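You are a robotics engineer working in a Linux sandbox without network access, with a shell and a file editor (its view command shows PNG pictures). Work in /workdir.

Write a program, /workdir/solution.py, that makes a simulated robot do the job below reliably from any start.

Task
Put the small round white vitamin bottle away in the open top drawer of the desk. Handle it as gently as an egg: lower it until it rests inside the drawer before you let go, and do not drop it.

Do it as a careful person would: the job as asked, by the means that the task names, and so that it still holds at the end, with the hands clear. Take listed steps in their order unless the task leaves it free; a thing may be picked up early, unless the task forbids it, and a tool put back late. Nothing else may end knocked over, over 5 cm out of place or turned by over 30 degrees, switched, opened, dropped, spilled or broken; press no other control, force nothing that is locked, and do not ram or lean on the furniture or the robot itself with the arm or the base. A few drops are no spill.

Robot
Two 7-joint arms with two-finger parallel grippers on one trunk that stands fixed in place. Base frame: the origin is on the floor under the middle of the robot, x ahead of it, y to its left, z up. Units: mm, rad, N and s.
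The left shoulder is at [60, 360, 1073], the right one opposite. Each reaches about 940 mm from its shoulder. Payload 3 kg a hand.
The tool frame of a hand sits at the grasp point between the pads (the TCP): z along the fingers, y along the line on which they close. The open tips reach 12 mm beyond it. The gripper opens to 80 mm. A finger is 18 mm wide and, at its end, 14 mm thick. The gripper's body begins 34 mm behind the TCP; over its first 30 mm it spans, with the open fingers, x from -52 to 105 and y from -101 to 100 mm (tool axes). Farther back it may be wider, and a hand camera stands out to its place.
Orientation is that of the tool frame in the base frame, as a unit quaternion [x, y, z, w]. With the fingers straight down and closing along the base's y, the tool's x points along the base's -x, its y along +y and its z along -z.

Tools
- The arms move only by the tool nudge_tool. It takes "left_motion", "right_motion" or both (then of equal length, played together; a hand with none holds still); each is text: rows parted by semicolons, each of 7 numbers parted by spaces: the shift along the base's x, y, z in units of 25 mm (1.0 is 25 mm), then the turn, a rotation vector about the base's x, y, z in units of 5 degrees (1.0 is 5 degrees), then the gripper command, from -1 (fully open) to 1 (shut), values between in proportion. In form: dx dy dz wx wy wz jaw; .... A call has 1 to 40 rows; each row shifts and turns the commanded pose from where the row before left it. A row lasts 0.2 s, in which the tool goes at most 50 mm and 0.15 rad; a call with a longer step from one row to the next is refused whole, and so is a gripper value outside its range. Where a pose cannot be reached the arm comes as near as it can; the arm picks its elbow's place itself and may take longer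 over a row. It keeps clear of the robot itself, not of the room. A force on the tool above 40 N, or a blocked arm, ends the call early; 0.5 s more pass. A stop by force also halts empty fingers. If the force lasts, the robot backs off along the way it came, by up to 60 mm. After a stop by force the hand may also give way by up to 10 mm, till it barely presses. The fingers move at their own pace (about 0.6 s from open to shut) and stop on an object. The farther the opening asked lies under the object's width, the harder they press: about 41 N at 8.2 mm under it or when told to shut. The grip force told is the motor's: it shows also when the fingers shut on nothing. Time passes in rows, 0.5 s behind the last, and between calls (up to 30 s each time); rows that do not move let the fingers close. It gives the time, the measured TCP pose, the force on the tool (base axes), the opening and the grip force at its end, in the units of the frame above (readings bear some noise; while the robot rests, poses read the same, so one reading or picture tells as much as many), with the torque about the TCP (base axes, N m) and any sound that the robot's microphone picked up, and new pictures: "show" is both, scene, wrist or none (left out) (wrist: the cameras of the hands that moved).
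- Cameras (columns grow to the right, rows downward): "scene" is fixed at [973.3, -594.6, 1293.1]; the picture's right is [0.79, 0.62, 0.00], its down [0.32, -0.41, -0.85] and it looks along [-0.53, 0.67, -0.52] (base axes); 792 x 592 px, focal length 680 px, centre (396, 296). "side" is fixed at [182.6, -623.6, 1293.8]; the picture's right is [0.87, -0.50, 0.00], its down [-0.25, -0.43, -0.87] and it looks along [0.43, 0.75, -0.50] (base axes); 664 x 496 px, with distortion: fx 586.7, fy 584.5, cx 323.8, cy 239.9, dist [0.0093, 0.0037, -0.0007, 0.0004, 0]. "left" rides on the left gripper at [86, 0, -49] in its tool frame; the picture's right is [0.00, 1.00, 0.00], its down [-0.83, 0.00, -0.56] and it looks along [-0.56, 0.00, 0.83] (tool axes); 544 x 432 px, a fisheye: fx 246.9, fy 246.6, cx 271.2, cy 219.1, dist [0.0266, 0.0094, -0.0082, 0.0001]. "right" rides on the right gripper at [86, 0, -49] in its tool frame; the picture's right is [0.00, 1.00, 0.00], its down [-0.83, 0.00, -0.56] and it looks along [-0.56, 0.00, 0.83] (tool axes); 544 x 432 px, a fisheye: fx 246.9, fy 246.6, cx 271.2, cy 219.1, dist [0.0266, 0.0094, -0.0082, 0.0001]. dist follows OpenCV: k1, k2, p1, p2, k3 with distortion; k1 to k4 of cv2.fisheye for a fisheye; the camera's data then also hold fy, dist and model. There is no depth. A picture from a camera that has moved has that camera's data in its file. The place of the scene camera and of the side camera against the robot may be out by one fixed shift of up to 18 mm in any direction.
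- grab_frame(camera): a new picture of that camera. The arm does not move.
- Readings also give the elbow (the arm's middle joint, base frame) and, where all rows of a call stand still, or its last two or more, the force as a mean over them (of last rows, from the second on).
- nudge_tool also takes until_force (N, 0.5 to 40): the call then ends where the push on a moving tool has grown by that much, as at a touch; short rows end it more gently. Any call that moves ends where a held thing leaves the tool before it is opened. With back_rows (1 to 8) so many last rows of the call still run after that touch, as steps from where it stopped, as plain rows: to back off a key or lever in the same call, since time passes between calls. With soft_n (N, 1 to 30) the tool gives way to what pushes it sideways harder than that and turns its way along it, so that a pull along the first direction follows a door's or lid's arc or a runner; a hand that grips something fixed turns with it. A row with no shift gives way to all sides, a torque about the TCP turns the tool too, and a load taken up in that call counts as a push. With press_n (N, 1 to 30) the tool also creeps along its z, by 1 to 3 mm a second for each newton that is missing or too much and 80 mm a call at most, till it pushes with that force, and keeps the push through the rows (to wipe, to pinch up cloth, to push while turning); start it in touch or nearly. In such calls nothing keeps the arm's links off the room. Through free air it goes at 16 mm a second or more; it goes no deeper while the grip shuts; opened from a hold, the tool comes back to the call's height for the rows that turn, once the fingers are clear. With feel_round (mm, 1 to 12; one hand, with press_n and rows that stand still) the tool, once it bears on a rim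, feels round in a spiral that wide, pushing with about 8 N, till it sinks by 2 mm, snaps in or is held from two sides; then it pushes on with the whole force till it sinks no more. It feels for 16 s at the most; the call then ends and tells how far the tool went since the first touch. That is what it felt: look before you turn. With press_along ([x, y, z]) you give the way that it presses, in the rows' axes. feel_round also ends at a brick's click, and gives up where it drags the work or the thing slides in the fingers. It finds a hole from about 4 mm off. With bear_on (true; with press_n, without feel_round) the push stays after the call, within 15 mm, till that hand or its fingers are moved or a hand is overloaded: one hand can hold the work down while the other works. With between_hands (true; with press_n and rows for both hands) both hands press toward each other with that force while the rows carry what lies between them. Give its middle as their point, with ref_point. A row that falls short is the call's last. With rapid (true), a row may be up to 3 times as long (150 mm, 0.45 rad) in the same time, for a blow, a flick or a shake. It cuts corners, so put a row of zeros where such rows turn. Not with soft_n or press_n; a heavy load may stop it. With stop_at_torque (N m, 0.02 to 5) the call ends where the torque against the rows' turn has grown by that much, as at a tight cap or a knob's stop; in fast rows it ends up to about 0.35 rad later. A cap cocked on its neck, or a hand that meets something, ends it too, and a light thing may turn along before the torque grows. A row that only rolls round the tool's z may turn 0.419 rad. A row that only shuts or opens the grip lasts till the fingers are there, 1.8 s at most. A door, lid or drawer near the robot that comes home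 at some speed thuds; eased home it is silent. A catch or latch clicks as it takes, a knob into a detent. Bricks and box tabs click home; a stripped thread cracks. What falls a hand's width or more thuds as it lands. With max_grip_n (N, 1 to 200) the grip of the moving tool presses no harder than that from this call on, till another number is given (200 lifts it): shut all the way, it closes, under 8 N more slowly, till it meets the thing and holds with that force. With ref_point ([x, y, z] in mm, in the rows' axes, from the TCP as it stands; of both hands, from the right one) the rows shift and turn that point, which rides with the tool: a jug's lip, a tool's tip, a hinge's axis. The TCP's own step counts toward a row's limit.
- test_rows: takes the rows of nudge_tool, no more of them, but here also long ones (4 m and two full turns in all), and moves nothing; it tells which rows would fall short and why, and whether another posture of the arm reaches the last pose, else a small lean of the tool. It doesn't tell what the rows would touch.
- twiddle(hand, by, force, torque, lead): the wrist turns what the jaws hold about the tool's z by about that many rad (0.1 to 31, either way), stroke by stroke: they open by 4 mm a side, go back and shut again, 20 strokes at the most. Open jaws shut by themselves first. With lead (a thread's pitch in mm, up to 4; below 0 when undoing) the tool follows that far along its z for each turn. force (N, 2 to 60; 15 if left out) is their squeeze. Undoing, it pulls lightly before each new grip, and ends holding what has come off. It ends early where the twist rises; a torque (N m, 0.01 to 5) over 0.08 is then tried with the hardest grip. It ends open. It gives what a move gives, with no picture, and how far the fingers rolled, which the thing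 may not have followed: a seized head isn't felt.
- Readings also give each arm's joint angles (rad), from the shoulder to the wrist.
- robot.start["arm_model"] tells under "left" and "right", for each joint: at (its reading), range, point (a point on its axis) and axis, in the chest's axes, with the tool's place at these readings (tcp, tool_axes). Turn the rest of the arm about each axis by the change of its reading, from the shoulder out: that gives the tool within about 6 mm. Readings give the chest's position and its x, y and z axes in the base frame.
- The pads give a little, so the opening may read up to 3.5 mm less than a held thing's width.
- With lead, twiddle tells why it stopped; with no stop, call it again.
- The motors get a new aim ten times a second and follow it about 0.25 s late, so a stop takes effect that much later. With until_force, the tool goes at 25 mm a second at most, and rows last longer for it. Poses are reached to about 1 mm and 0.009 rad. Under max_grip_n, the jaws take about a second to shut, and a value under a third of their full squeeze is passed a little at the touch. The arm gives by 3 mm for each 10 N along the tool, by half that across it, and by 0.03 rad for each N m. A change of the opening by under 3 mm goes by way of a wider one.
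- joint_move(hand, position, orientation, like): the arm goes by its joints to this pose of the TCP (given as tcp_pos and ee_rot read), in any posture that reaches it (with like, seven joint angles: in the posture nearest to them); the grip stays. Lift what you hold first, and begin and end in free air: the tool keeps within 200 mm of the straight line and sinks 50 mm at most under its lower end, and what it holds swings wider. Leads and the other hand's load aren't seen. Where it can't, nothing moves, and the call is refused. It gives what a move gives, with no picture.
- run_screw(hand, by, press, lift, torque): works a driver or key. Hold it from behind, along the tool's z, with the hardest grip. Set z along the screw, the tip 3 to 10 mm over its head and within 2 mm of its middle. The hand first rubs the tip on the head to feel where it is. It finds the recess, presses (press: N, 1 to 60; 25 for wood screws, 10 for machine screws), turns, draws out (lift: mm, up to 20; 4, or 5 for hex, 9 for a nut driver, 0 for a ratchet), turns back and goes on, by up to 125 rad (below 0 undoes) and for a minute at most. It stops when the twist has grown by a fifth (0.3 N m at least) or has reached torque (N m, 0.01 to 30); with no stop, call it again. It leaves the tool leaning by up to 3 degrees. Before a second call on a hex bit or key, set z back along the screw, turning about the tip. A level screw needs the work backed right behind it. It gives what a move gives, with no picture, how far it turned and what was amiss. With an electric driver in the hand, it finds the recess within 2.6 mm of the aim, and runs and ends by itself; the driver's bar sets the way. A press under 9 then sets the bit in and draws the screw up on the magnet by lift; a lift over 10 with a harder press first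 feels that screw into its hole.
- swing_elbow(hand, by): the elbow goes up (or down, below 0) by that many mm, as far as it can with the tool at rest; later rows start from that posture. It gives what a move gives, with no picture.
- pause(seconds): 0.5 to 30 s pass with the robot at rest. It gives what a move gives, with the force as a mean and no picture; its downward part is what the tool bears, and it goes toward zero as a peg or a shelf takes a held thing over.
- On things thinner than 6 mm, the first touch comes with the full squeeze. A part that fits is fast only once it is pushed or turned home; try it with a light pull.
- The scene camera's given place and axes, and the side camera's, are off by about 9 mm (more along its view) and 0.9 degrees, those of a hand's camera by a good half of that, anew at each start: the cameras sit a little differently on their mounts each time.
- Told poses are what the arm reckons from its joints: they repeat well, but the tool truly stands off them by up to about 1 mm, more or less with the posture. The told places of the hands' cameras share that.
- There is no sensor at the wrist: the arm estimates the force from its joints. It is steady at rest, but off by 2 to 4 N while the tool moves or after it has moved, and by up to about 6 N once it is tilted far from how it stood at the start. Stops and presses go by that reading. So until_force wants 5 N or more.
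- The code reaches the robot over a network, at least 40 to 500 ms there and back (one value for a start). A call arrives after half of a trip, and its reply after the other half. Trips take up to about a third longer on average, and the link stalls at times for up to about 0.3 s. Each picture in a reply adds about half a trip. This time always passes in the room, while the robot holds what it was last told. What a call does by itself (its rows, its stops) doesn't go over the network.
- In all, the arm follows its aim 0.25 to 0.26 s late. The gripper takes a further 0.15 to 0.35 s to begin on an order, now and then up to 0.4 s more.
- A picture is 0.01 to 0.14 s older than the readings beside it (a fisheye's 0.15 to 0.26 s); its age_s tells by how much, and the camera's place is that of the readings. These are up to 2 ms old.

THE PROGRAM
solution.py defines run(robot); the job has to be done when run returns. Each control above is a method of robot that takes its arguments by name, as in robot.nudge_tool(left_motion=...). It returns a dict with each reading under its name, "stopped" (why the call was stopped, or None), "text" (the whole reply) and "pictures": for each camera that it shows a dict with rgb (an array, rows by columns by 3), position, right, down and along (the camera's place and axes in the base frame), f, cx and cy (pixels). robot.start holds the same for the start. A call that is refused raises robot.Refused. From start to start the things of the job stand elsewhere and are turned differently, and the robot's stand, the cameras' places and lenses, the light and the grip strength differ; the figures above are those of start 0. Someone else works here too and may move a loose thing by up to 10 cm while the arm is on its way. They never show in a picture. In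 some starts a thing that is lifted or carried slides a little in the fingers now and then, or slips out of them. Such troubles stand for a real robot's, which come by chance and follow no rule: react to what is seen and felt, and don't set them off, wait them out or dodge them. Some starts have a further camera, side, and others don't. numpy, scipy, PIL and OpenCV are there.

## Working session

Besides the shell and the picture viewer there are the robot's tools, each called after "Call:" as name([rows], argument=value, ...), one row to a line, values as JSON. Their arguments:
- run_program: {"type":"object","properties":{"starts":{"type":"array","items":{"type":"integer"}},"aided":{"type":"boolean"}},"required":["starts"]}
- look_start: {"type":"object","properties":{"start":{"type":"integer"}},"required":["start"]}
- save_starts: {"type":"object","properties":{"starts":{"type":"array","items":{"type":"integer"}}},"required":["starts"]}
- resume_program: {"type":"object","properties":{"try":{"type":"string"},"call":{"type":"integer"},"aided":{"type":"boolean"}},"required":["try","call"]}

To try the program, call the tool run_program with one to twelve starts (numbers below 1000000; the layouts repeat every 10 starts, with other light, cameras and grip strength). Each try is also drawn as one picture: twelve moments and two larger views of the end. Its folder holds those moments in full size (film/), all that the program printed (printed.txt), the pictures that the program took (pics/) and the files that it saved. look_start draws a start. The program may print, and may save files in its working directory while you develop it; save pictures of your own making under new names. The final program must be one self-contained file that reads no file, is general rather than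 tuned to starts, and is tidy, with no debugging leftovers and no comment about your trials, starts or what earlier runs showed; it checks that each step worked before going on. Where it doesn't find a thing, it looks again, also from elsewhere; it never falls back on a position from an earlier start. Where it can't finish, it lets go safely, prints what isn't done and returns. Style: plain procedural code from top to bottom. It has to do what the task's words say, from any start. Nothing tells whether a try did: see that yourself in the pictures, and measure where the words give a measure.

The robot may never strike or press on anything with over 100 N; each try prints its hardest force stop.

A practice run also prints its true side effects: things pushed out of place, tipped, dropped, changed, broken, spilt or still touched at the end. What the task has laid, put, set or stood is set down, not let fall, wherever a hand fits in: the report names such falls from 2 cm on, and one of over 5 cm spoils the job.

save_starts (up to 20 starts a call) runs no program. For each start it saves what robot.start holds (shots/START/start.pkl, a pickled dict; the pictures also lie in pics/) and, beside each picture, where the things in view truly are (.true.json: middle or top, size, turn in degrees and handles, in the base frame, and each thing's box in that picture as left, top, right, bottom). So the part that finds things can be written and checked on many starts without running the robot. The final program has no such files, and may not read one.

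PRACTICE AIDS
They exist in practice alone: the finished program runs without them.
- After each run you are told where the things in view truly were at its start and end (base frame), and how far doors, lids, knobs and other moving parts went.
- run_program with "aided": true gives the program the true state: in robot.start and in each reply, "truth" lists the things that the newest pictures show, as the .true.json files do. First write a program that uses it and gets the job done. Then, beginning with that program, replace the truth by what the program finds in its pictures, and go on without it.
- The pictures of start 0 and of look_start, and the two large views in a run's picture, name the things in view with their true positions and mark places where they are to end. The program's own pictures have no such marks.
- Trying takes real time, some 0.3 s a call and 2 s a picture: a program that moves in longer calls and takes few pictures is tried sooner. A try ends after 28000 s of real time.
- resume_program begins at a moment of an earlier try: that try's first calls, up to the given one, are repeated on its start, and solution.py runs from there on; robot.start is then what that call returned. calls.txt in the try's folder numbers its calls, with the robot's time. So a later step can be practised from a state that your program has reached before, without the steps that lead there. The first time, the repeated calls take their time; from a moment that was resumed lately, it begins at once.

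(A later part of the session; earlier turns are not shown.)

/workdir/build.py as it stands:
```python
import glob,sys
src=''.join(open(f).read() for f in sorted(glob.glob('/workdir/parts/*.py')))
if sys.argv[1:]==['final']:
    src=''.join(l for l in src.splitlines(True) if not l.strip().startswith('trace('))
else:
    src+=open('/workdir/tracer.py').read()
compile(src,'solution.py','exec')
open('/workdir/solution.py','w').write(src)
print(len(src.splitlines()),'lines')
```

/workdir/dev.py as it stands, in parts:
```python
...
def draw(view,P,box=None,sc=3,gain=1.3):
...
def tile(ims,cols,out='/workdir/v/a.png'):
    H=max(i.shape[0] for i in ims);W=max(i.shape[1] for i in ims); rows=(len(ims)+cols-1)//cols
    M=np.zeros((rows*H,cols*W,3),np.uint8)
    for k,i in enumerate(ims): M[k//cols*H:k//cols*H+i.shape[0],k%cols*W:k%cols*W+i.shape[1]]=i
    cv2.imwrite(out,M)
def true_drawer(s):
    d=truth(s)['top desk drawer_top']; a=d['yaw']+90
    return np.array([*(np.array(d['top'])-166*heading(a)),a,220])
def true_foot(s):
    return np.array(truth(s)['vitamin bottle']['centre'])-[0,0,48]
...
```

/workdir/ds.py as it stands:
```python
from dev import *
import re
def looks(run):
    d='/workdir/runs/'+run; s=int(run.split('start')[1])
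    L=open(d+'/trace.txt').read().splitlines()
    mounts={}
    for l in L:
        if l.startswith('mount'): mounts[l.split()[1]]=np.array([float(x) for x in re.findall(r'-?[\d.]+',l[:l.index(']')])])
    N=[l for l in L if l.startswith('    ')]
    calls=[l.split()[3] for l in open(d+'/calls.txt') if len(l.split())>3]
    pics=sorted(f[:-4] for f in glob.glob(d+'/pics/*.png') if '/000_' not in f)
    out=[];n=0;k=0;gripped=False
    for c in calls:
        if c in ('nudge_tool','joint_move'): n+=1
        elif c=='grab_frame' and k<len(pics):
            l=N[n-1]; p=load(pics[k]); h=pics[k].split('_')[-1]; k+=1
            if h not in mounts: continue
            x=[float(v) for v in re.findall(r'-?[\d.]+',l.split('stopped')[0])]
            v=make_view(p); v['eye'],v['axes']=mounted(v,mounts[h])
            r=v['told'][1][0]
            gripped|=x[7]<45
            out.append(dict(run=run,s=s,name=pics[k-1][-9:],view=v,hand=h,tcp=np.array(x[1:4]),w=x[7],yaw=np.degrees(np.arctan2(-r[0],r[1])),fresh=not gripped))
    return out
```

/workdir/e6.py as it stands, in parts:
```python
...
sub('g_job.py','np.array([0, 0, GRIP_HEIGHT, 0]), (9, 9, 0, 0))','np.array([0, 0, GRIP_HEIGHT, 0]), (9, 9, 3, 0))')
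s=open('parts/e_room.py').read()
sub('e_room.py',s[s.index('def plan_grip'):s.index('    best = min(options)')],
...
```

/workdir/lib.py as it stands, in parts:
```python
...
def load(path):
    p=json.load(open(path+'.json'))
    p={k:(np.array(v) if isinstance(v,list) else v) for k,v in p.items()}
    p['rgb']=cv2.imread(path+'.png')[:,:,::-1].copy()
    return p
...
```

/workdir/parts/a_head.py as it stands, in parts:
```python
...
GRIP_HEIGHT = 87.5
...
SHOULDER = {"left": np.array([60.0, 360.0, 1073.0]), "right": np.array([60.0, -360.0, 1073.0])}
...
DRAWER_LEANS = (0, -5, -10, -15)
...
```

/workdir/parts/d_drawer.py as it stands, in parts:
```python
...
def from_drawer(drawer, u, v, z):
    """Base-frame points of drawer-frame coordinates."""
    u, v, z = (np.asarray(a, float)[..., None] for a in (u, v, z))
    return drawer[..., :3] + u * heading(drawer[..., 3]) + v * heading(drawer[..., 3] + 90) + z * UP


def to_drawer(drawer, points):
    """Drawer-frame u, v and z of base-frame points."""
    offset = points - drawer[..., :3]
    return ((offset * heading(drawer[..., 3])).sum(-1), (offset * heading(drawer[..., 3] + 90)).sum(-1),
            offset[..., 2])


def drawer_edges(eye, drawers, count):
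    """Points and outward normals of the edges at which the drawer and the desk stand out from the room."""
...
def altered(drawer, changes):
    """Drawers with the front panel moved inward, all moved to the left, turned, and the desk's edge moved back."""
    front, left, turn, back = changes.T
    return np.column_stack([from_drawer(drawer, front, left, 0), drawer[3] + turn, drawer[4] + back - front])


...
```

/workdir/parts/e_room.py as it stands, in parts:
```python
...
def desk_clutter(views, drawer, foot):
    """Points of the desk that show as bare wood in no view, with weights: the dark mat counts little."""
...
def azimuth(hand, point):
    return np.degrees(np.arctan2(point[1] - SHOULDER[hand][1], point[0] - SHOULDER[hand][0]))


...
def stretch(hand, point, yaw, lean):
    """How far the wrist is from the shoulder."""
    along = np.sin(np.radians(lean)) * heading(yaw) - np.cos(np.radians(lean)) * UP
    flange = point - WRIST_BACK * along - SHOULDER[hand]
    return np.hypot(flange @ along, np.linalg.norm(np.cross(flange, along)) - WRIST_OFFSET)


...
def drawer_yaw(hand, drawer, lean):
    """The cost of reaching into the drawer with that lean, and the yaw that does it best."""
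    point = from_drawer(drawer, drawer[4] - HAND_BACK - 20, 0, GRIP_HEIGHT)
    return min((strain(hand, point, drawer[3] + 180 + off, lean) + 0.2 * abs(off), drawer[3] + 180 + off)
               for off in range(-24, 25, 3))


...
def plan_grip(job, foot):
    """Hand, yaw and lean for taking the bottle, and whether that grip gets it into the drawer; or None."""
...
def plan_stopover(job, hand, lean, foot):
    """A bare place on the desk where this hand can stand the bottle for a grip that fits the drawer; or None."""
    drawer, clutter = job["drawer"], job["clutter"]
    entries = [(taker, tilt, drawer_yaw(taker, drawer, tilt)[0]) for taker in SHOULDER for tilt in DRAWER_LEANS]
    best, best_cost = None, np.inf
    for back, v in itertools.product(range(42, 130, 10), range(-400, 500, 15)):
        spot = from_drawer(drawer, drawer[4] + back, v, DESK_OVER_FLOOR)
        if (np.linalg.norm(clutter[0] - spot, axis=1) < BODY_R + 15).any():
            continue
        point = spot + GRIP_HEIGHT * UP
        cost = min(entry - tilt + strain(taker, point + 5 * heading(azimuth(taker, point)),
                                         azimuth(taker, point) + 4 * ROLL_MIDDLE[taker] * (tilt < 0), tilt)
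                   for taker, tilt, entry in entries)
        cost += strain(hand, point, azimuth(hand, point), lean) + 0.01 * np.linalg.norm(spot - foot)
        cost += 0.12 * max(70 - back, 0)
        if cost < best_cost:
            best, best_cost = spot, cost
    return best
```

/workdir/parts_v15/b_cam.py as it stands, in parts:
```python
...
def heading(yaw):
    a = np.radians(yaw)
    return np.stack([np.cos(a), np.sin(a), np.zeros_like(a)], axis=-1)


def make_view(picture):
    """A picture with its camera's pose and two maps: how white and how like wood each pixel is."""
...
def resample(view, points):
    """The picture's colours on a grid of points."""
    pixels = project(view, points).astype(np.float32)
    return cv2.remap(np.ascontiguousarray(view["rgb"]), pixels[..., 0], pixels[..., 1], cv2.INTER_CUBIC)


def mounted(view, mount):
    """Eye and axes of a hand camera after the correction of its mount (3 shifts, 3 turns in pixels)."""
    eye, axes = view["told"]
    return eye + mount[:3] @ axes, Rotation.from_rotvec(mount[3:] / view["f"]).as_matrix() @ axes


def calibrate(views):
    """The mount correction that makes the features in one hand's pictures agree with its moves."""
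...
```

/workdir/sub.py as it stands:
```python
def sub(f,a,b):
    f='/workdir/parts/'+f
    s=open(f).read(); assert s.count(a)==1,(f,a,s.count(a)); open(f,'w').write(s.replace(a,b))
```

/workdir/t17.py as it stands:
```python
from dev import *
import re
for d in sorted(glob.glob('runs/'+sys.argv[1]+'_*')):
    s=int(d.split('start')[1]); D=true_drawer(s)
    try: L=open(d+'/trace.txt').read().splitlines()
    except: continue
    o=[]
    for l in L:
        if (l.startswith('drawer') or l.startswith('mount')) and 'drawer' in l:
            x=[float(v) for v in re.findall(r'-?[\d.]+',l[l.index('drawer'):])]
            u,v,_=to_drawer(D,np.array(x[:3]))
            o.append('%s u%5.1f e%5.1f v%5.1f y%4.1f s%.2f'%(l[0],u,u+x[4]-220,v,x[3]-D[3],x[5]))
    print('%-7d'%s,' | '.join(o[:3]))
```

```bash
cd /workdir && cut -c1-200 runs/028_start481568/trace.txt; echo; cut -c1-200 runs/028_start978887/trace.txt | head -50; python t17.py 028
```

```text
drawer [ 664.24 -165.66  567.     44.42  215.75] 0.7598772
    r 3.6 [399.8, -432.4, 1097.5] F [0.5, -0.4, -0.3] w 79.9 0.1 q -0.2,-0.7,0.0,2.6,0.0,1.2,-0.2  
    r 4.8 [400.4, -431.5, 1098.3] F [0.13, -0.41, -0.65] w 79.9 0.1 q -0.2,-0.7,0.0,2.6,0.0,1.2,-0.2  
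  off [0.4 0.5 0.3] 0.36
    l 8.5 [660.9, -82.7, 980.3] F [-1.2, 0.2, 0.1] w 79.9 0.1 q 0.6,0.9,0.0,0.8,-0.0,1.5,0.0  
    l 9.8 [661.0, -82.3, 980.2] F [-1.22, 0.51, -0.21] w 79.9 0.2 q 0.6,0.9,0.0,0.8,-0.0,1.5,0.0  
  off [0.04 0.33 0.2 ] 0.09
    l 13.5 [477.5, 355.6, 1010.0] F [-1.6, 0.2, -0.7] w 79.9 0.0 q -0.3,-0.3,0.3,2.5,0.2,1.0,0.6  
    l 14.8 [477.9, 353.7, 1010.1] F [-1.73, 0.09, -0.19] w 79.9 0.2 q -0.3,-0.3,0.3,2.5,0.2,1.0,0.6  
  off [ 0.33 -1.05  0.1 ] 0.35
    l 17.7 [477.3, 354.6, 970.0] F [-1.0, 0.6, -0.7] w 79.9 0.1 q -0.0,-0.2,0.0,2.6,0.0,0.8,-0.8  
    l 18.9 [478.0, 354.9, 970.3] F [-0.78, 1.02, -1.04] w 79.9 0.0 q -0.0,-0.2,0.0,2.6,-0.0,0.8,-0.8  
  off [0.43 0.15 0.3 ] 0.42
    l 21.6 [507.8, 354.4, 960.1] F [-1.3, -1.1, 0.3] w 79.9 0.0 q -0.8,-0.3,1.0,2.7,0.9,0.2,-0.7  
    l 22.9 [507.8, 354.3, 960.2] F [-1.17, -1.2, 0.37] w 79.9 0.0 q -0.8,-0.3,1.0,2.7,0.9,0.2,-0.7  
  off [ 0.23 -0.08  0.2 ] 0.13
seen [568.56 343.94 740.  ] 0.99
level [573.06 343.75 736.81] 0.97
mount left [ -0.15  -3.27 -22.78   2.81  -2.03   2.35] drawer [ 665.15 -163.01  567.     45.58  226.25] 0.83978975
seen [569.5  343.75 740.  ] 0.99
plan [571.94 343.75 740.  ] ('left', -1.818081125533028, 0, False)

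drawer [ 570.78 -201.24  567.     45.42  216.  ] 0.89744365
    l 3.3 [399.8, 432.2, 1097.9] F [-0.6, -0.3, 0.5] w 80.0 0.1 q -0.2,-0.7,0.0,2.6,0.0,1.2,-0.2  
    l 4.4 [400.0, 432.1, 1098.0] F [-0.61, -0.24, 0.65] w 80.0 0.0 q -0.2,-0.7,0.0,2.6,0.0,1.2,-0.2  
  off [0.  0.1 0. ] 0.26
    r 6.0 [682.9, -129.7, 980.3] F [-0.5, -0.3, 0.9] w 80.0 0.1 q 0.3,0.5,0.0,1.5,-0.0,1.3,0.0  
    r 7.2 [683.0, -130.1, 979.9] F [0.61, -0.4, 0.44] w 80.0 0.0 q 0.3,0.5,0.0,1.5,-0.0,1.3,0.0  
  off [ 0.22 -0.12 -0.1 ] 0.16
    r 9.2 [489.7, 222.8, 1009.6] F [0.9, 0.4, 1.0] w 80.0 0.0 q 1.1,0.7,-0.2,1.2,0.0,1.4,-0.8  
    r 10.4 [490.4, 222.4, 1010.5] F [0.49, 0.33, 0.19] w 80.0 0.1 q 1.1,0.7,-0.2,1.2,0.0,1.4,-0.8  
  off [ 0.53 -0.15  0.5 ] 0.52
    r 13.4 [489.6, 223.2, 970.0] F [0.3, -0.2, 0.3] w 80.0 0.1 q 0.9,0.6,-0.0,1.4,0.0,1.1,0.8  
    r 14.5 [489.8, 222.0, 969.7] F [0.39, -0.37, 0.06] w 80.0 0.0 q 0.9,0.6,-0.0,1.4,0.0,1.1,0.8  
  off [-0.07 -0.55 -0.3 ] 0.35
    r 16.5 [507.6, 246.5, 959.8] F [-0.2, -1.8, 0.6] w 80.0 0.2 q 0.4,0.7,0.6,1.7,-0.7,0.5,0.4  
    r 17.6 [507.7, 246.6, 959.8] F [0.07, -1.49, 0.64] w 80.0 0.1 q 0.4,0.7,0.6,1.7,-0.7,0.5,0.4  
  off [ 0.01 -0.09 -0.2 ] 0.31
seen [540.62 275.31 740.  ] 1.0
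level [540.81 275.31 740.38] 1.0
mount right [  1.57  -3.96 -10.1   -1.67   0.39  -1.6 ] drawer [ 559.45 -198.14  567.     44.92  218.25] 0.9203113
seen [540.81 275.5  740.  ] 1.0
plan [540.81 275.31 740.  ] ('left', -9.989284295389217, 0, True)
    r 21.5 [399.6, -432.3, 1098.7] F [-1.1, -0.1, 0.6] w 80.0 0.1 q -0.2,-0.7,0.0,2.6,0.0,1.2,-0.2  
    r 22.6 [400.5, -431.7, 1097.3] F [-0.71, 0.39, 0.72] w 80.0 0.0 q -0.2,-0.7,0.0,2.6,0.0,1.2,-0.2  
  off [ 0.5  0.3 -0.7] 0.16
    l 26.3 [605.7, -148.5, 979.2] F [-0.4, -0.1, 0.7] w 80.0 0.1 q 0.7,0.9,0.0,0.8,-0.0,1.6,0.0  
    l 27.4 [606.9, -148.7, 981.0] F [0.04, -0.08, 0.63] w 80.0 0.0 q 0.7,0.9,0.0,0.8,-0.0,1.5,0.0  
  off [ 0.61 -0.13  1.  ] 0.51
    l 31.0 [471.6, 287.7, 1009.6] F [-1.4, 0.2, 1.1] w 80.0 0.1 q -0.2,-0.3,0.3,2.5,0.2,1.0,0.6  
    l 32.1 [471.8, 287.8, 1010.9] F [-1.48, 0.28, 1.07] w 80.0 0.2 q -0.2,-0.3,0.3,2.5,0.2,1.0,0.6  
  off [-0.07  0.35  0.9 ] 0.26
    l 34.9 [471.9, 287.6, 970.4] F [-0.5, 0.0, -0.1] w 80.0 0.0 q 0.2,-0.2,0.0,2.6,0.0,0.8,-0.8  
    l 36.1 [471.8, 287.6, 970.4] F [-0.56, -0.03, -0.33] w 80.0 0.0 q 0.2,-0.2,0.0,2.6,0.0,0.8,-0.8  
  off [-0.07  0.15  0.4 ] 0.25
    l 39.0 [501.9, 282.6, 959.7] F [1.4, -0.1, -0.6] w 80.0 0.1 q 1.1,-0.3,-1.1,2.7,-1.0,0.2,0.7  
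    l 40.1 [501.9, 282.2, 959.9] F [1.2, -0.43, -0.71] w 80.0 0.1 q 1.1,-0.3,-1.1,2.7,-1.0,0.2,0.7  
  off [ 0.48 -0.05 -0.1 ] 0.08
seen [541.94 276.81 740.  ] 1.0
level [539.88 277.   743.  ] 1.0
mount left [-2.82  4.66  2.68  2.2  -0.48  1.69] drawer [ 559.1  -196.37  567.     45.08  220.25] 0.8294314
seen [541.56 276.81 740.  ] 1.0
plan [540.81 276.81 740.  ] ('left', -9.815824079685852, 0, True)
    l 43.4 [540.3, 276.4, 960.2] F [-0.3, 1.3, -0.7] w 80.0 0.1 q 0.3,-0.0,-0.1,2.4,-0.0,0.7,0.0  
    l 44.5 [541.0, 277.6, 960.3] F [-0.44, 0.84, -0.76] w 80.0 0.0 q 0.3,-0.0,-0.1,2.4,0.0,0.8,-0.0  
  off [0.19 0.79 0.3 ] 0.5
    l 49.1 [541.1, 277.1, 871.4] F [0.56, -0.35, -0.06] w 80.0 0.0 q 0.2,0.2,0.0,2.4,-0.0,0.5,0.0  
  off [ 0.29  0.29 -1.1 ] 0.45
seen [540.62 277.   740.  ] 1.0
    l 52.1 [541.5, 277.2, 827.9] F [0.14, -0.3, 0.36] w 80.0 0.1 q 0.1,0.3,0.0,2.4,0.0,0.4,0.0  
  off [0.69 0.39 0.4 ] 0.5
between [-0.67 -0.33 87.5   0.  ] 0.97
481568  d u -1.2 e -5.4 v -0.6 y-0.6 s0.76 | m u  1.3 e  7.6 v  0.6 y 0.6 s0.84
978887  d u  7.3 e  3.3 v -9.9 y 0.4 s0.90 | m u  1.5 e -0.3 v  0.3 y-0.1 s0.92 | m u  2.5 e  2.7 v  1.8 y 0.1 s0.83
```

```bash
cd /workdir && cat > t27.py <<'E'
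from ds import *
d='runs/028_start481568'
pics=sorted(f[:-4] for f in glob.glob(d+'/pics/*left.png')); print(pics)
views=[make_view(load(p)) for p in pics]
m=np.array([-0.15,-3.27,-22.78,2.81,-2.03,2.35])
print('calib',calibrate(views))
for v in views: v['eye'],v['axes']=mounted(v,m)
D=np.array([665.15,-163.01,567,45.58,226.25]); T=true_drawer(8); foot=np.array([571.94,343.75,740])
cl=desk_clutter(views,D,foot); NO=(np.zeros((0,3)),np.zeros(0))
for name,dd,c in (('est',D,cl),('est,noclutter',D,NO),('true',T,cl),('true,noclutter',T,NO)):
    job={'drawer':dd,'clutter':c,'hand':'left','failed_yaws':[]}
    s=plan_stopover(job,'left',0,foot)
    print(name,s,None if s is None else to_drawer(T,s),[(h,l,round(drawer_yaw(h,dd,l)[0],1)) for h in SHOULDER for l in DRAWER_LEANS])
u,v=np.meshgrid(D[4]+np.arange(10,600,2.0),np.arange(-700,750,2.0),indexing='ij')
im=resample(views[-1],from_drawer(D,u,v,173))[:,:,::-1].copy()
cu,cv_,_=to_drawer(D,cl[0]); im2=im.copy()
for a,b in zip(cu,cv_): cv2.circle(im2,(int((b+700)/2),int((a-D[4]-10)/2)),1,(255,0,255),-1)
cv2.imwrite('v/a.png',np.vstack([im[::-1,::-1],im2[::-1,::-1]]))
E
python t27.py
```

```text
['runs/028_start481568/pics/000_left', 'runs/028_start481568/pics/006_left', 'runs/028_start481568/pics/010_left', 'runs/028_start481568/pics/013_left', 'runs/028_start481568/pics/017_left']
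calib [ -0.16  -4.62 -19.89   2.81  -2.03   2.35]
est None None [('left', 0, inf), ('left', -5, inf), ('left', -10, inf), ('left', -15, inf), ('right', 0, 2.4), ('right', -5, 2.4), ('right', -10, 2.4), ('right', -15, 2.4)]
est,noclutter None None [('left', 0, inf), ('left', -5, inf), ('left', -10, inf), ('left', -15, inf), ('right', 0, 2.4), ('right', -5, 2.4), ('right', -10, 2.4), ('right', -15, 2.4)]
true [634.21 236.55 740.  ] (262.00000000000006, 304.99999999999994, array(173.)) [('left', 0, inf), ('left', -5, inf), ('left', -10, inf), ('left', -15, inf), ('right', 0, 1.8), ('right', -5, 1.8), ('right', -10, 1.8), ('right', -15, 1.8)]
true,noclutter [634.21 236.55 740.  ] (262.00000000000006, 304.99999999999994, array(173.)) [('left', 0, inf), ('left', -5, inf), ('left', -10, inf), ('left', -15, inf), ('right', 0, 1.8), ('right', -5, 1.8), ('right', -10, 1.8), ('right', -15, 1.8)]
```

```bash
cd /workdir && cat > t28.py <<'E'
from ds import *
T=true_drawer(8)
for back in (26,30,34,42,52):
    print(back,[round(min(stretch('right',p,azimuth('right',p)+180,l) for v in range(200,400,5) for p in [from_drawer(T,220+back,v,173+GRIP_HEIGHT)]),1) for l in (0,-10,-15,-18,-20)])
d='runs/028_start481568'
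v=make_view(load(d+'/pics/006_left')); m=np.array([-0.15,-3.27,-22.78,2.81,-2.03,2.35])
v['eye'],v['axes']=mounted(v,m); D=np.array([665.15,-163.01,567,45.58,226.25])
print('eye',to_drawer(T,v['eye']))
tile([draw(v,drawer_edges(v['eye'],dd[None],14)[0].reshape(-1,3),box=(0,0,544),sc=1.3,gain=1.2)[:560] for dd in (D,T)],2)
E
python t28.py; for r in 026 015 016 014; do python t17.py $r; done 2>&1 | cut -c1-170; grep -h "^mount" runs/026_*/trace.txt | cut -c1-60
```

```text
26 [724.9, 691.6, 676.7, 668.5, 663.3]
30 [728.9, 695.6, 680.7, 672.5, 667.3]
34 [732.9, 699.6, 684.7, 676.5, 671.3]
42 [740.9, 707.5, 692.7, 684.4, 679.2]
52 [750.8, 717.5, 702.6, 694.3, 689.2]
eye (42.87090363650385, 147.76271954947524, array(494.61))
106785  d u  0.6 e  0.9 v -3.9 y-0.4 s0.88 | m u  0.9 e  0.4 v -1.4 y 0.0 s0.89 | d u  0.9 e  0.4 v -0.2 y-0.2 s0.99
117896  d u -6.5 e -8.5 v  3.1 y 0.1 s0.88 | m u -1.7 e -3.0 v -3.1 y-0.1 s0.89 | d u -1.7 e -3.0 v  1.9 y-0.2 s0.98
128907  d u -3.4 e -3.9 v  7.0 y-0.9 s0.86 | m u -0.2 e  0.8 v  1.4 y 0.2 s0.86 | d u -0.2 e  0.8 v  0.4 y 0.2 s0.98
139018  d u -6.2 e -1.9 v  3.1 y-0.8 s0.81 | m u -0.2 e  2.8 v -1.5 y 0.2 s0.85 | m u  0.5 e  0.3 v -1.0 y 0.0 s0.88
140129  d u -1.1 e -2.1 v  1.7 y-0.6 s0.85 | m u -0.4 e -1.1 v  1.0 y-0.1 s0.87 | d u -0.4 e -1.1 v  0.7 y-0.2 s0.99
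51230   d u  1.4 e -3.8 v  0.4 y 0.2 s0.80 | m u  0.4 e -0.6 v -0.1 y 0.0 s0.85 | d u  0.4 e -0.6 v  1.2 y-0.4 s0.99
62341   d u  3.1 e 19.1 v -9.7 y 0.3 s0.72 | m u  0.3 e  0.0 v  1.1 y-0.1 s0.83 | d u  0.3 e  0.0 v  1.1 y-0.1 s0.96
73452   d u  0.3 e -4.0 v  8.3 y-0.2 s0.85 | m u  0.3 e  0.5 v  2.0 y 0.1 s0.82 | d u  0.3 e  0.5 v  0.3 y 0.2 s0.97
84563   d u -4.8 e -5.2 v -4.0 y 0.7 s0.79 | m u -1.0 e -0.3 v -1.2 y 0.1 s0.84 | d u -1.0 e -0.3 v -0.7 y 0.1 s0.98
95674   d u -0.4 e -3.1 v -4.2 y-0.2 s0.79 | m u  2.1 e  7.1 v -1.4 y 1.4 s0.81 | d u  2.1 e  7.1 v  0.3 y-0.3 s0.99
115     d u  0.4 e  3.1 v  1.6 y-0.2 s0.92 | m u -0.2 e  2.6 v -0.0 y-0.1 s0.92 | d u -1.1 e  1.7 v -0.9 y-0.1 s0.46
123     d u  5.2 e  2.8 v -1.2 y 0.1 s0.60 | m u 52.2 e  0.5 v -3.2 y 0.4 s0.60 | d u  6.2 e  3.8 v  0.8 y 0.2 s0.45
15239   d u -4.9 e -1.4 v  0.9 y-0.1 s0.90 | m u -0.7 e -1.7 v  5.1 y-0.3 s0.58 | d u -0.7 e  2.8 v -0.2 y-0.1 s0.44
28452   d u -4.6 e -7.3 v  0.2 y 0.0 s0.91 | m u -0.2 e -0.2 v -0.4 y-0.2 s0.92 | d u  0.0 e  0.0 v -0.2 y-0.1 s0.48
351764  d u -0.7 e -2.7 v  0.9 y 0.2 s0.83 | m u  2.8 e  1.8 v -1.6 y 0.1 s0.68 | d u  0.5 e -1.5 v -0.0 y 0.1 s0.50
4731    d u -3.5 e -3.5 v -5.2 y-0.3 s0.71 | m u  0.5 e  1.5 v -6.0 y 0.2 s0.65 | d u -1.5 e -1.5 v -1.8 y 0.3 s0.50
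48120   d u -6.0 e -8.5 v -7.6 y 0.8 s0.77 | m u -2.3 e -1.0 v -1.4 y 0.0 s0.78 | d u -2.5 e -1.2 v -0.9 y 0.0 s0.44
600085  d u  9.9 e 10.2 v -1.2 y-0.4 s0.84 | m u 17.2 e  0.4 v -0.0 y 0.0 s0.81 | d u -0.7 e -0.5 v  1.2 y-0.6 s0.47
777776  d u -1.6 e -4.8 v  3.5 y 0.1 s0.80 | m u -0.7 e -0.5 v  0.5 y-0.1 s0.81 | d u 18.6 e 18.8 v  0.4 y-0.2 s0.43
812347  d u -2.6 e -3.4 v  3.9 y 0.3 s0.81 | m u  0.4 e -0.4 v -0.9 y-0.1 s0.72 | d u  0.0 e -0.7 v  0.9 y-0.3 s0.51
90213   d u  6.0 e  4.0 v  1.5 y 0.3 s0.69 | m u -2.5 e -0.5 v -7.2 y-0.2 s0.18 | d u 29.2 e 27.2 v  0.3 y-0.2 s0.45
934568  d u -0.5 e -6.8 v  0.4 y-0.1 s0.80 | m u -4.8 e -1.0 v -7.4 y 0.1 s0.67 | m u  0.4 e  3.1 v -0.2 y 0.1 s0.82
129     d u -8.9 e-11.1 v  1.5 y-0.5 s0.81 | m u -1.9 e -0.9 v  0.9 y-0.1 s0.83 | d u -1.9 e -0.9 v  0.2 y 0.2 s0.97
131     d u 10.3 e 11.3 v -7.6 y 0.3 s0.79 | m u  0.2 e -0.3 v -0.4 y 0.0 s0.92 | d u  0.2 e -0.3 v -0.4 y-0.1 s0.99
138     d u  1.2 e  5.2 v-11.5 y 0.1 s0.79 | m u  2.0 e  0.7 v  1.7 y 0.1 s0.82 | m u -0.0 e  1.0 v  1.0 y-0.1 s0.90
600085  d u 27.4 e 10.2 v -1.3 y-0.4 s0.81 | m u 85.7 e -0.1 v -1.0 y 0.0 s0.77 | d u 85.7 e -0.1 v  1.5 y-1.4 s0.92
777776  d u 20.8 e -5.0 v  3.6 y 0.1 s0.78 | m u  0.0 e  5.0 v -1.4 y 1.1 s0.86 | d u -0.0 e  5.0 v  1.1 y-0.3 s0.98
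90213   d u  6.0 e  4.0 v  1.5 y 0.3 s0.69 | m u  1.5 e  1.0 v -0.5 y 0.1 s0.87 | d u  1.5 e  1.0 v -0.0 y 0.1 s0.97
112     d u -0.7 e -1.2 v -5.1 y-0.3 s0.86 | m u -1.4 e -0.7 v -0.9 y-0.2 s0.87 | d u  0.9 e  1.6 v  1.4 y-0.4 s0.46
113     d u  4.0 e -3.8 v -9.5 y-0.1 s0.73 | m u  3.2 e  6.2 v -3.0 y 1.1 s0.53 | d u  6.5 e -1.2 v -1.5 y 0.6 s0.41
114     d u  2.5 e  2.2 v  1.6 y-0.2 s0.78 | m u  1.2 e  1.7 v -4.9 y 0.2 s0.73 | d u  0.0 e  0.5 v -1.2 y-0.1 s0.47
116     d u -4.4 e -1.7 v -6.4 y 0.7 s0.86 | m u -1.2 e -0.7 v -1.1 y 0.1 s0.86 | d u  1.2 e  1.7 v -0.0 y 0.2 s0.46
117     d u -0.7 e -0.2 v  2.7 y-0.1 s0.89 | m u -1.1 e -1.1 v -3.4 y 0.1 s0.72 | d u -3.0 e -3.0 v  1.1 y 0.2 s0.45
118     d u -8.1 e -6.1 v  1.9 y-0.4 s0.80 | m u  0.9 e-12.4 v  2.8 y-2.8 s0.53 | m u -1.2 e -0.5 v -0.0 y 0.0 s0.80
119     d u -0.3 e -5.6 v -0.2 y-0.2 s0.79 | m u -1.8 e -1.0 v -2.3 y-0.1 s0.46 | d u -0.2 e -5.4 v -1.4 y 0.1 s0.45
121     d u  3.8 e  6.2 v -6.2 y 0.7 s0.75 | m u  0.8 e  1.5 v -2.8 y 0.3 s0.73 | d u -0.5 e  0.2 v -0.5 y-0.1 s0.51
mount right [ 0.62 -3.47 -2.23  0.9  -0.79  0.97] drawer [ 5
mount right [-1.84 -0.2  -1.4   3.16  1.24 -2.34] drawer [ 6
mount left [ -2.19   0.77 -13.92   0.73  -1.01  -1.26] drawe
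mount left [ -7.62  -2.07 -12.83  -1.64  -3.11   1.07] drawe
mount right [ 0.01 -0.61  8.25  1.08 -1.48  1.83] drawer [ 6
mount left [ 1.25 -1.56 11.27 -0.58 -0.73 -2.62] drawer [ 62
mount right [ 1.73  2.48 -6.55 -0.08  2.14 -1.06] drawer [ 5
mount left [ 1.48 -2.07  1.57 -1.1  -0.7  -0.99] drawer [ 40
mount right [-0.4   6.46 -5.39  0.33  1.56  1.33] drawer [ 5
mount left [-0.98 -5.78  3.53  1.66 -3.19  1.3 ] drawer [ 35
mount left [ 2.04 -3.3  13.27 -1.33  1.7  -1.74] drawer [ 59
```

View /workdir/v/a.png

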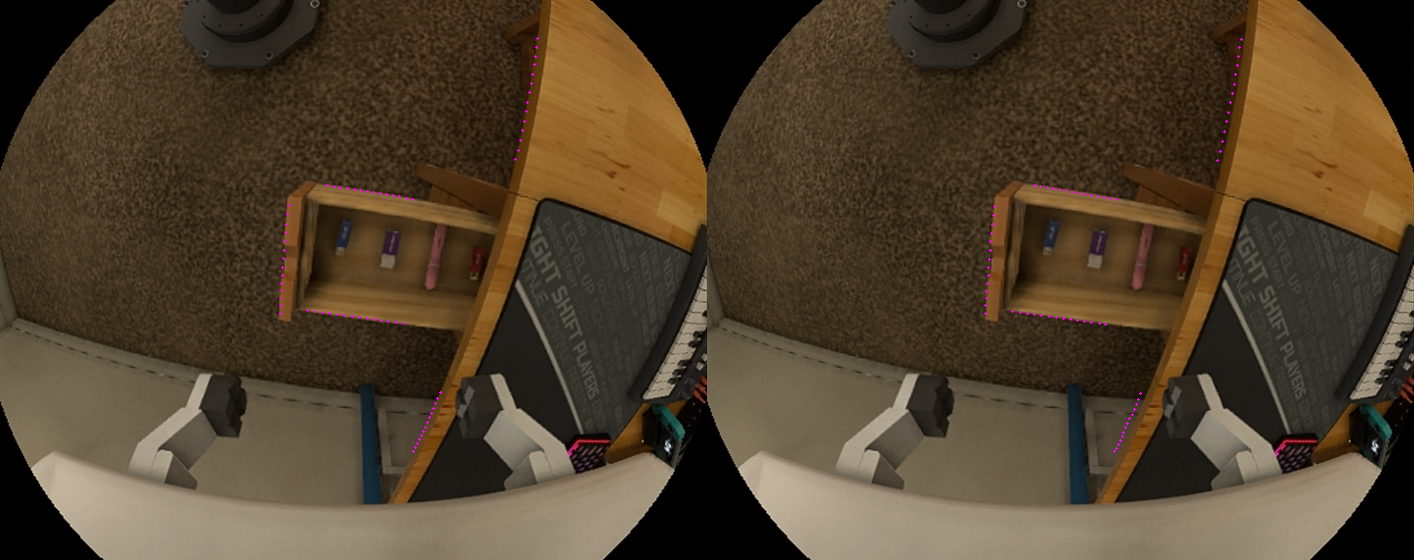

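```bash
cd /workdir && python - <<'E'
from sub import sub
sub('e_room.py','itertools.product(range(42, 130, 10), range(-400, 500, 15))','itertools.product(range(30, 130, 6), range(-400, 500, 15))')
sub('e_room.py','''        cost += 0.12 * max(70 - back, 0)
''','''        cost += 0.12 * max(70 - back, 0) + max(42 - back, 0)
''')
E
cat > t29.py <<'E'
from dev import *
NO=(np.zeros((0,3)),np.zeros(0))
for s in (8,1):
    T=true_drawer(s); F=true_foot(s)
    for e in (-12,-8,-4,0,4,8,12,14,16):
        D=altered(T,np.array([[0,0,0,e]],float))[0]
        job={'drawer':D,'clutter':NO,'hand':'left','failed_yaws':[]}
        p=plan_grip(job,F); t=time.time(); st=plan_stopover(job,p[0],p[2],F)
        print(s,e,p,None if st is None else ('true back %.0f v %.0f'%(to_drawer(T,st)[0]-220,to_drawer(T,st)[1]),plan_grip(job,st+3*heading(45))),round(time.time()-t,1))
# margins of the direct layouts against errors of the drawer and the bottle
rng=np.random.default_rng(1)
from collections import Counter
for s in range(10):
    T=true_drawer(s); F=true_foot(s); C=Counter()
    for k in range(25):
        D=altered(T,rng.uniform(-1,1,(1,4))*[4,5,1.4,9])[0]; f=F+[*rng.uniform(-4,4,2),0]
        job={'drawer':D,'clutter':NO,'hand':None,'failed_yaws':[]}
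        p=plan_grip(job,f)
        C['reach' if p is None else p[0][0]+'-direct' if p[3] else 'stop' if plan_stopover(job,p[0],p[2],f) is not None else 'NOSTOP']+=1
    print(s,dict(C))
E
python t29.py; python build.py
```

```text
8 -12 ('left', -2.017412507826719, 0, False) ('true back 30 v 305', ('right', -133.89506908928496, -15, True)) 0.3
8 -8 ('left', -2.017412507826719, 0, False) ('true back 34 v 305', ('right', -133.9004389699084, -15, True)) 0.3
8 -4 ('left', -2.017412507826719, 0, False) ('true back 38 v 305', ('right', -133.90575691485424, -15, True)) 0.3
8 0 ('left', -2.017412507826719, 0, False) ('true back 42 v 305', ('right', -133.91102367386262, -15, True)) 0.3
8 4 ('left', -2.017412507826719, 0, False) ('true back 40 v 305', ('right', -133.90839664630684, -15, True)) 0.3
8 8 ('left', -2.017412507826719, 0, False) ('true back 44 v 305', ('right', -133.91363808899808, -15, True)) 0.3
8 12 ('left', -2.017412507826719, 0, False) ('true back 42 v 305', ('right', -133.91102367386262, -15, True)) 0.3
8 14 ('left', -2.017412507826719, 0, False) ('true back 44 v 305', ('right', -133.91363808899808, -15, True)) 0.3
8 16 ('left', -2.017412507826719, 0, False) None 0.3
1 -12 ('left', -18.948414803507312, 20, False) ('true back 114 v 275', ('left', -21.570834098940338, 0, True)) 0.4
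1 -8 ('left', -18.948414803507312, 20, False) ('true back 118 v 275', ('left', -21.456205151025728, 0, True)) 0.4
1 -4 ('left', -18.948414803507312, 20, False) ('true back 122 v 275', ('left', -21.3427314454359, 0, True)) 0.3
1 0 ('left', -18.948414803507312, 20, False) ('true back 126 v 275', ('left', -21.230396482613365, 0, True)) 0.3
1 4 ('left', -18.948414803507312, 20, False) ('true back 130 v 275', ('left', -21.11918405747714, 0, True)) 0.4
1 8 ('left', -18.948414803507312, 20, False) ('true back 134 v 275', ('left', -21.00907825336243, 0, True)) 0.4
1 12 ('left', -18.948414803507312, 20, False) ('true back 138 v 275', ('left', -20.900063436093777, 0, True)) 0.4
1 14 ('left', -18.948414803507312, 20, False) ('true back 140 v 275', ('left', -20.845960337661054, 0, True)) 0.4
1 16 ('left', -18.948414803507312, 20, False) ('true back 142 v 275', ('left', -20.79212424818898, 0, True)) 0.4
0 {'r-direct': 25}
1 {'stop': 25}
2 {'r-direct': 25}
3 {'l-direct': 25}
4 {'l-direct': 25}
5 {'r-direct': 25}
6 {'r-direct': 25}
7 {'l-direct': 25}
8 {'stop': 25}
9 {'l-direct': 25}
901 lines
```

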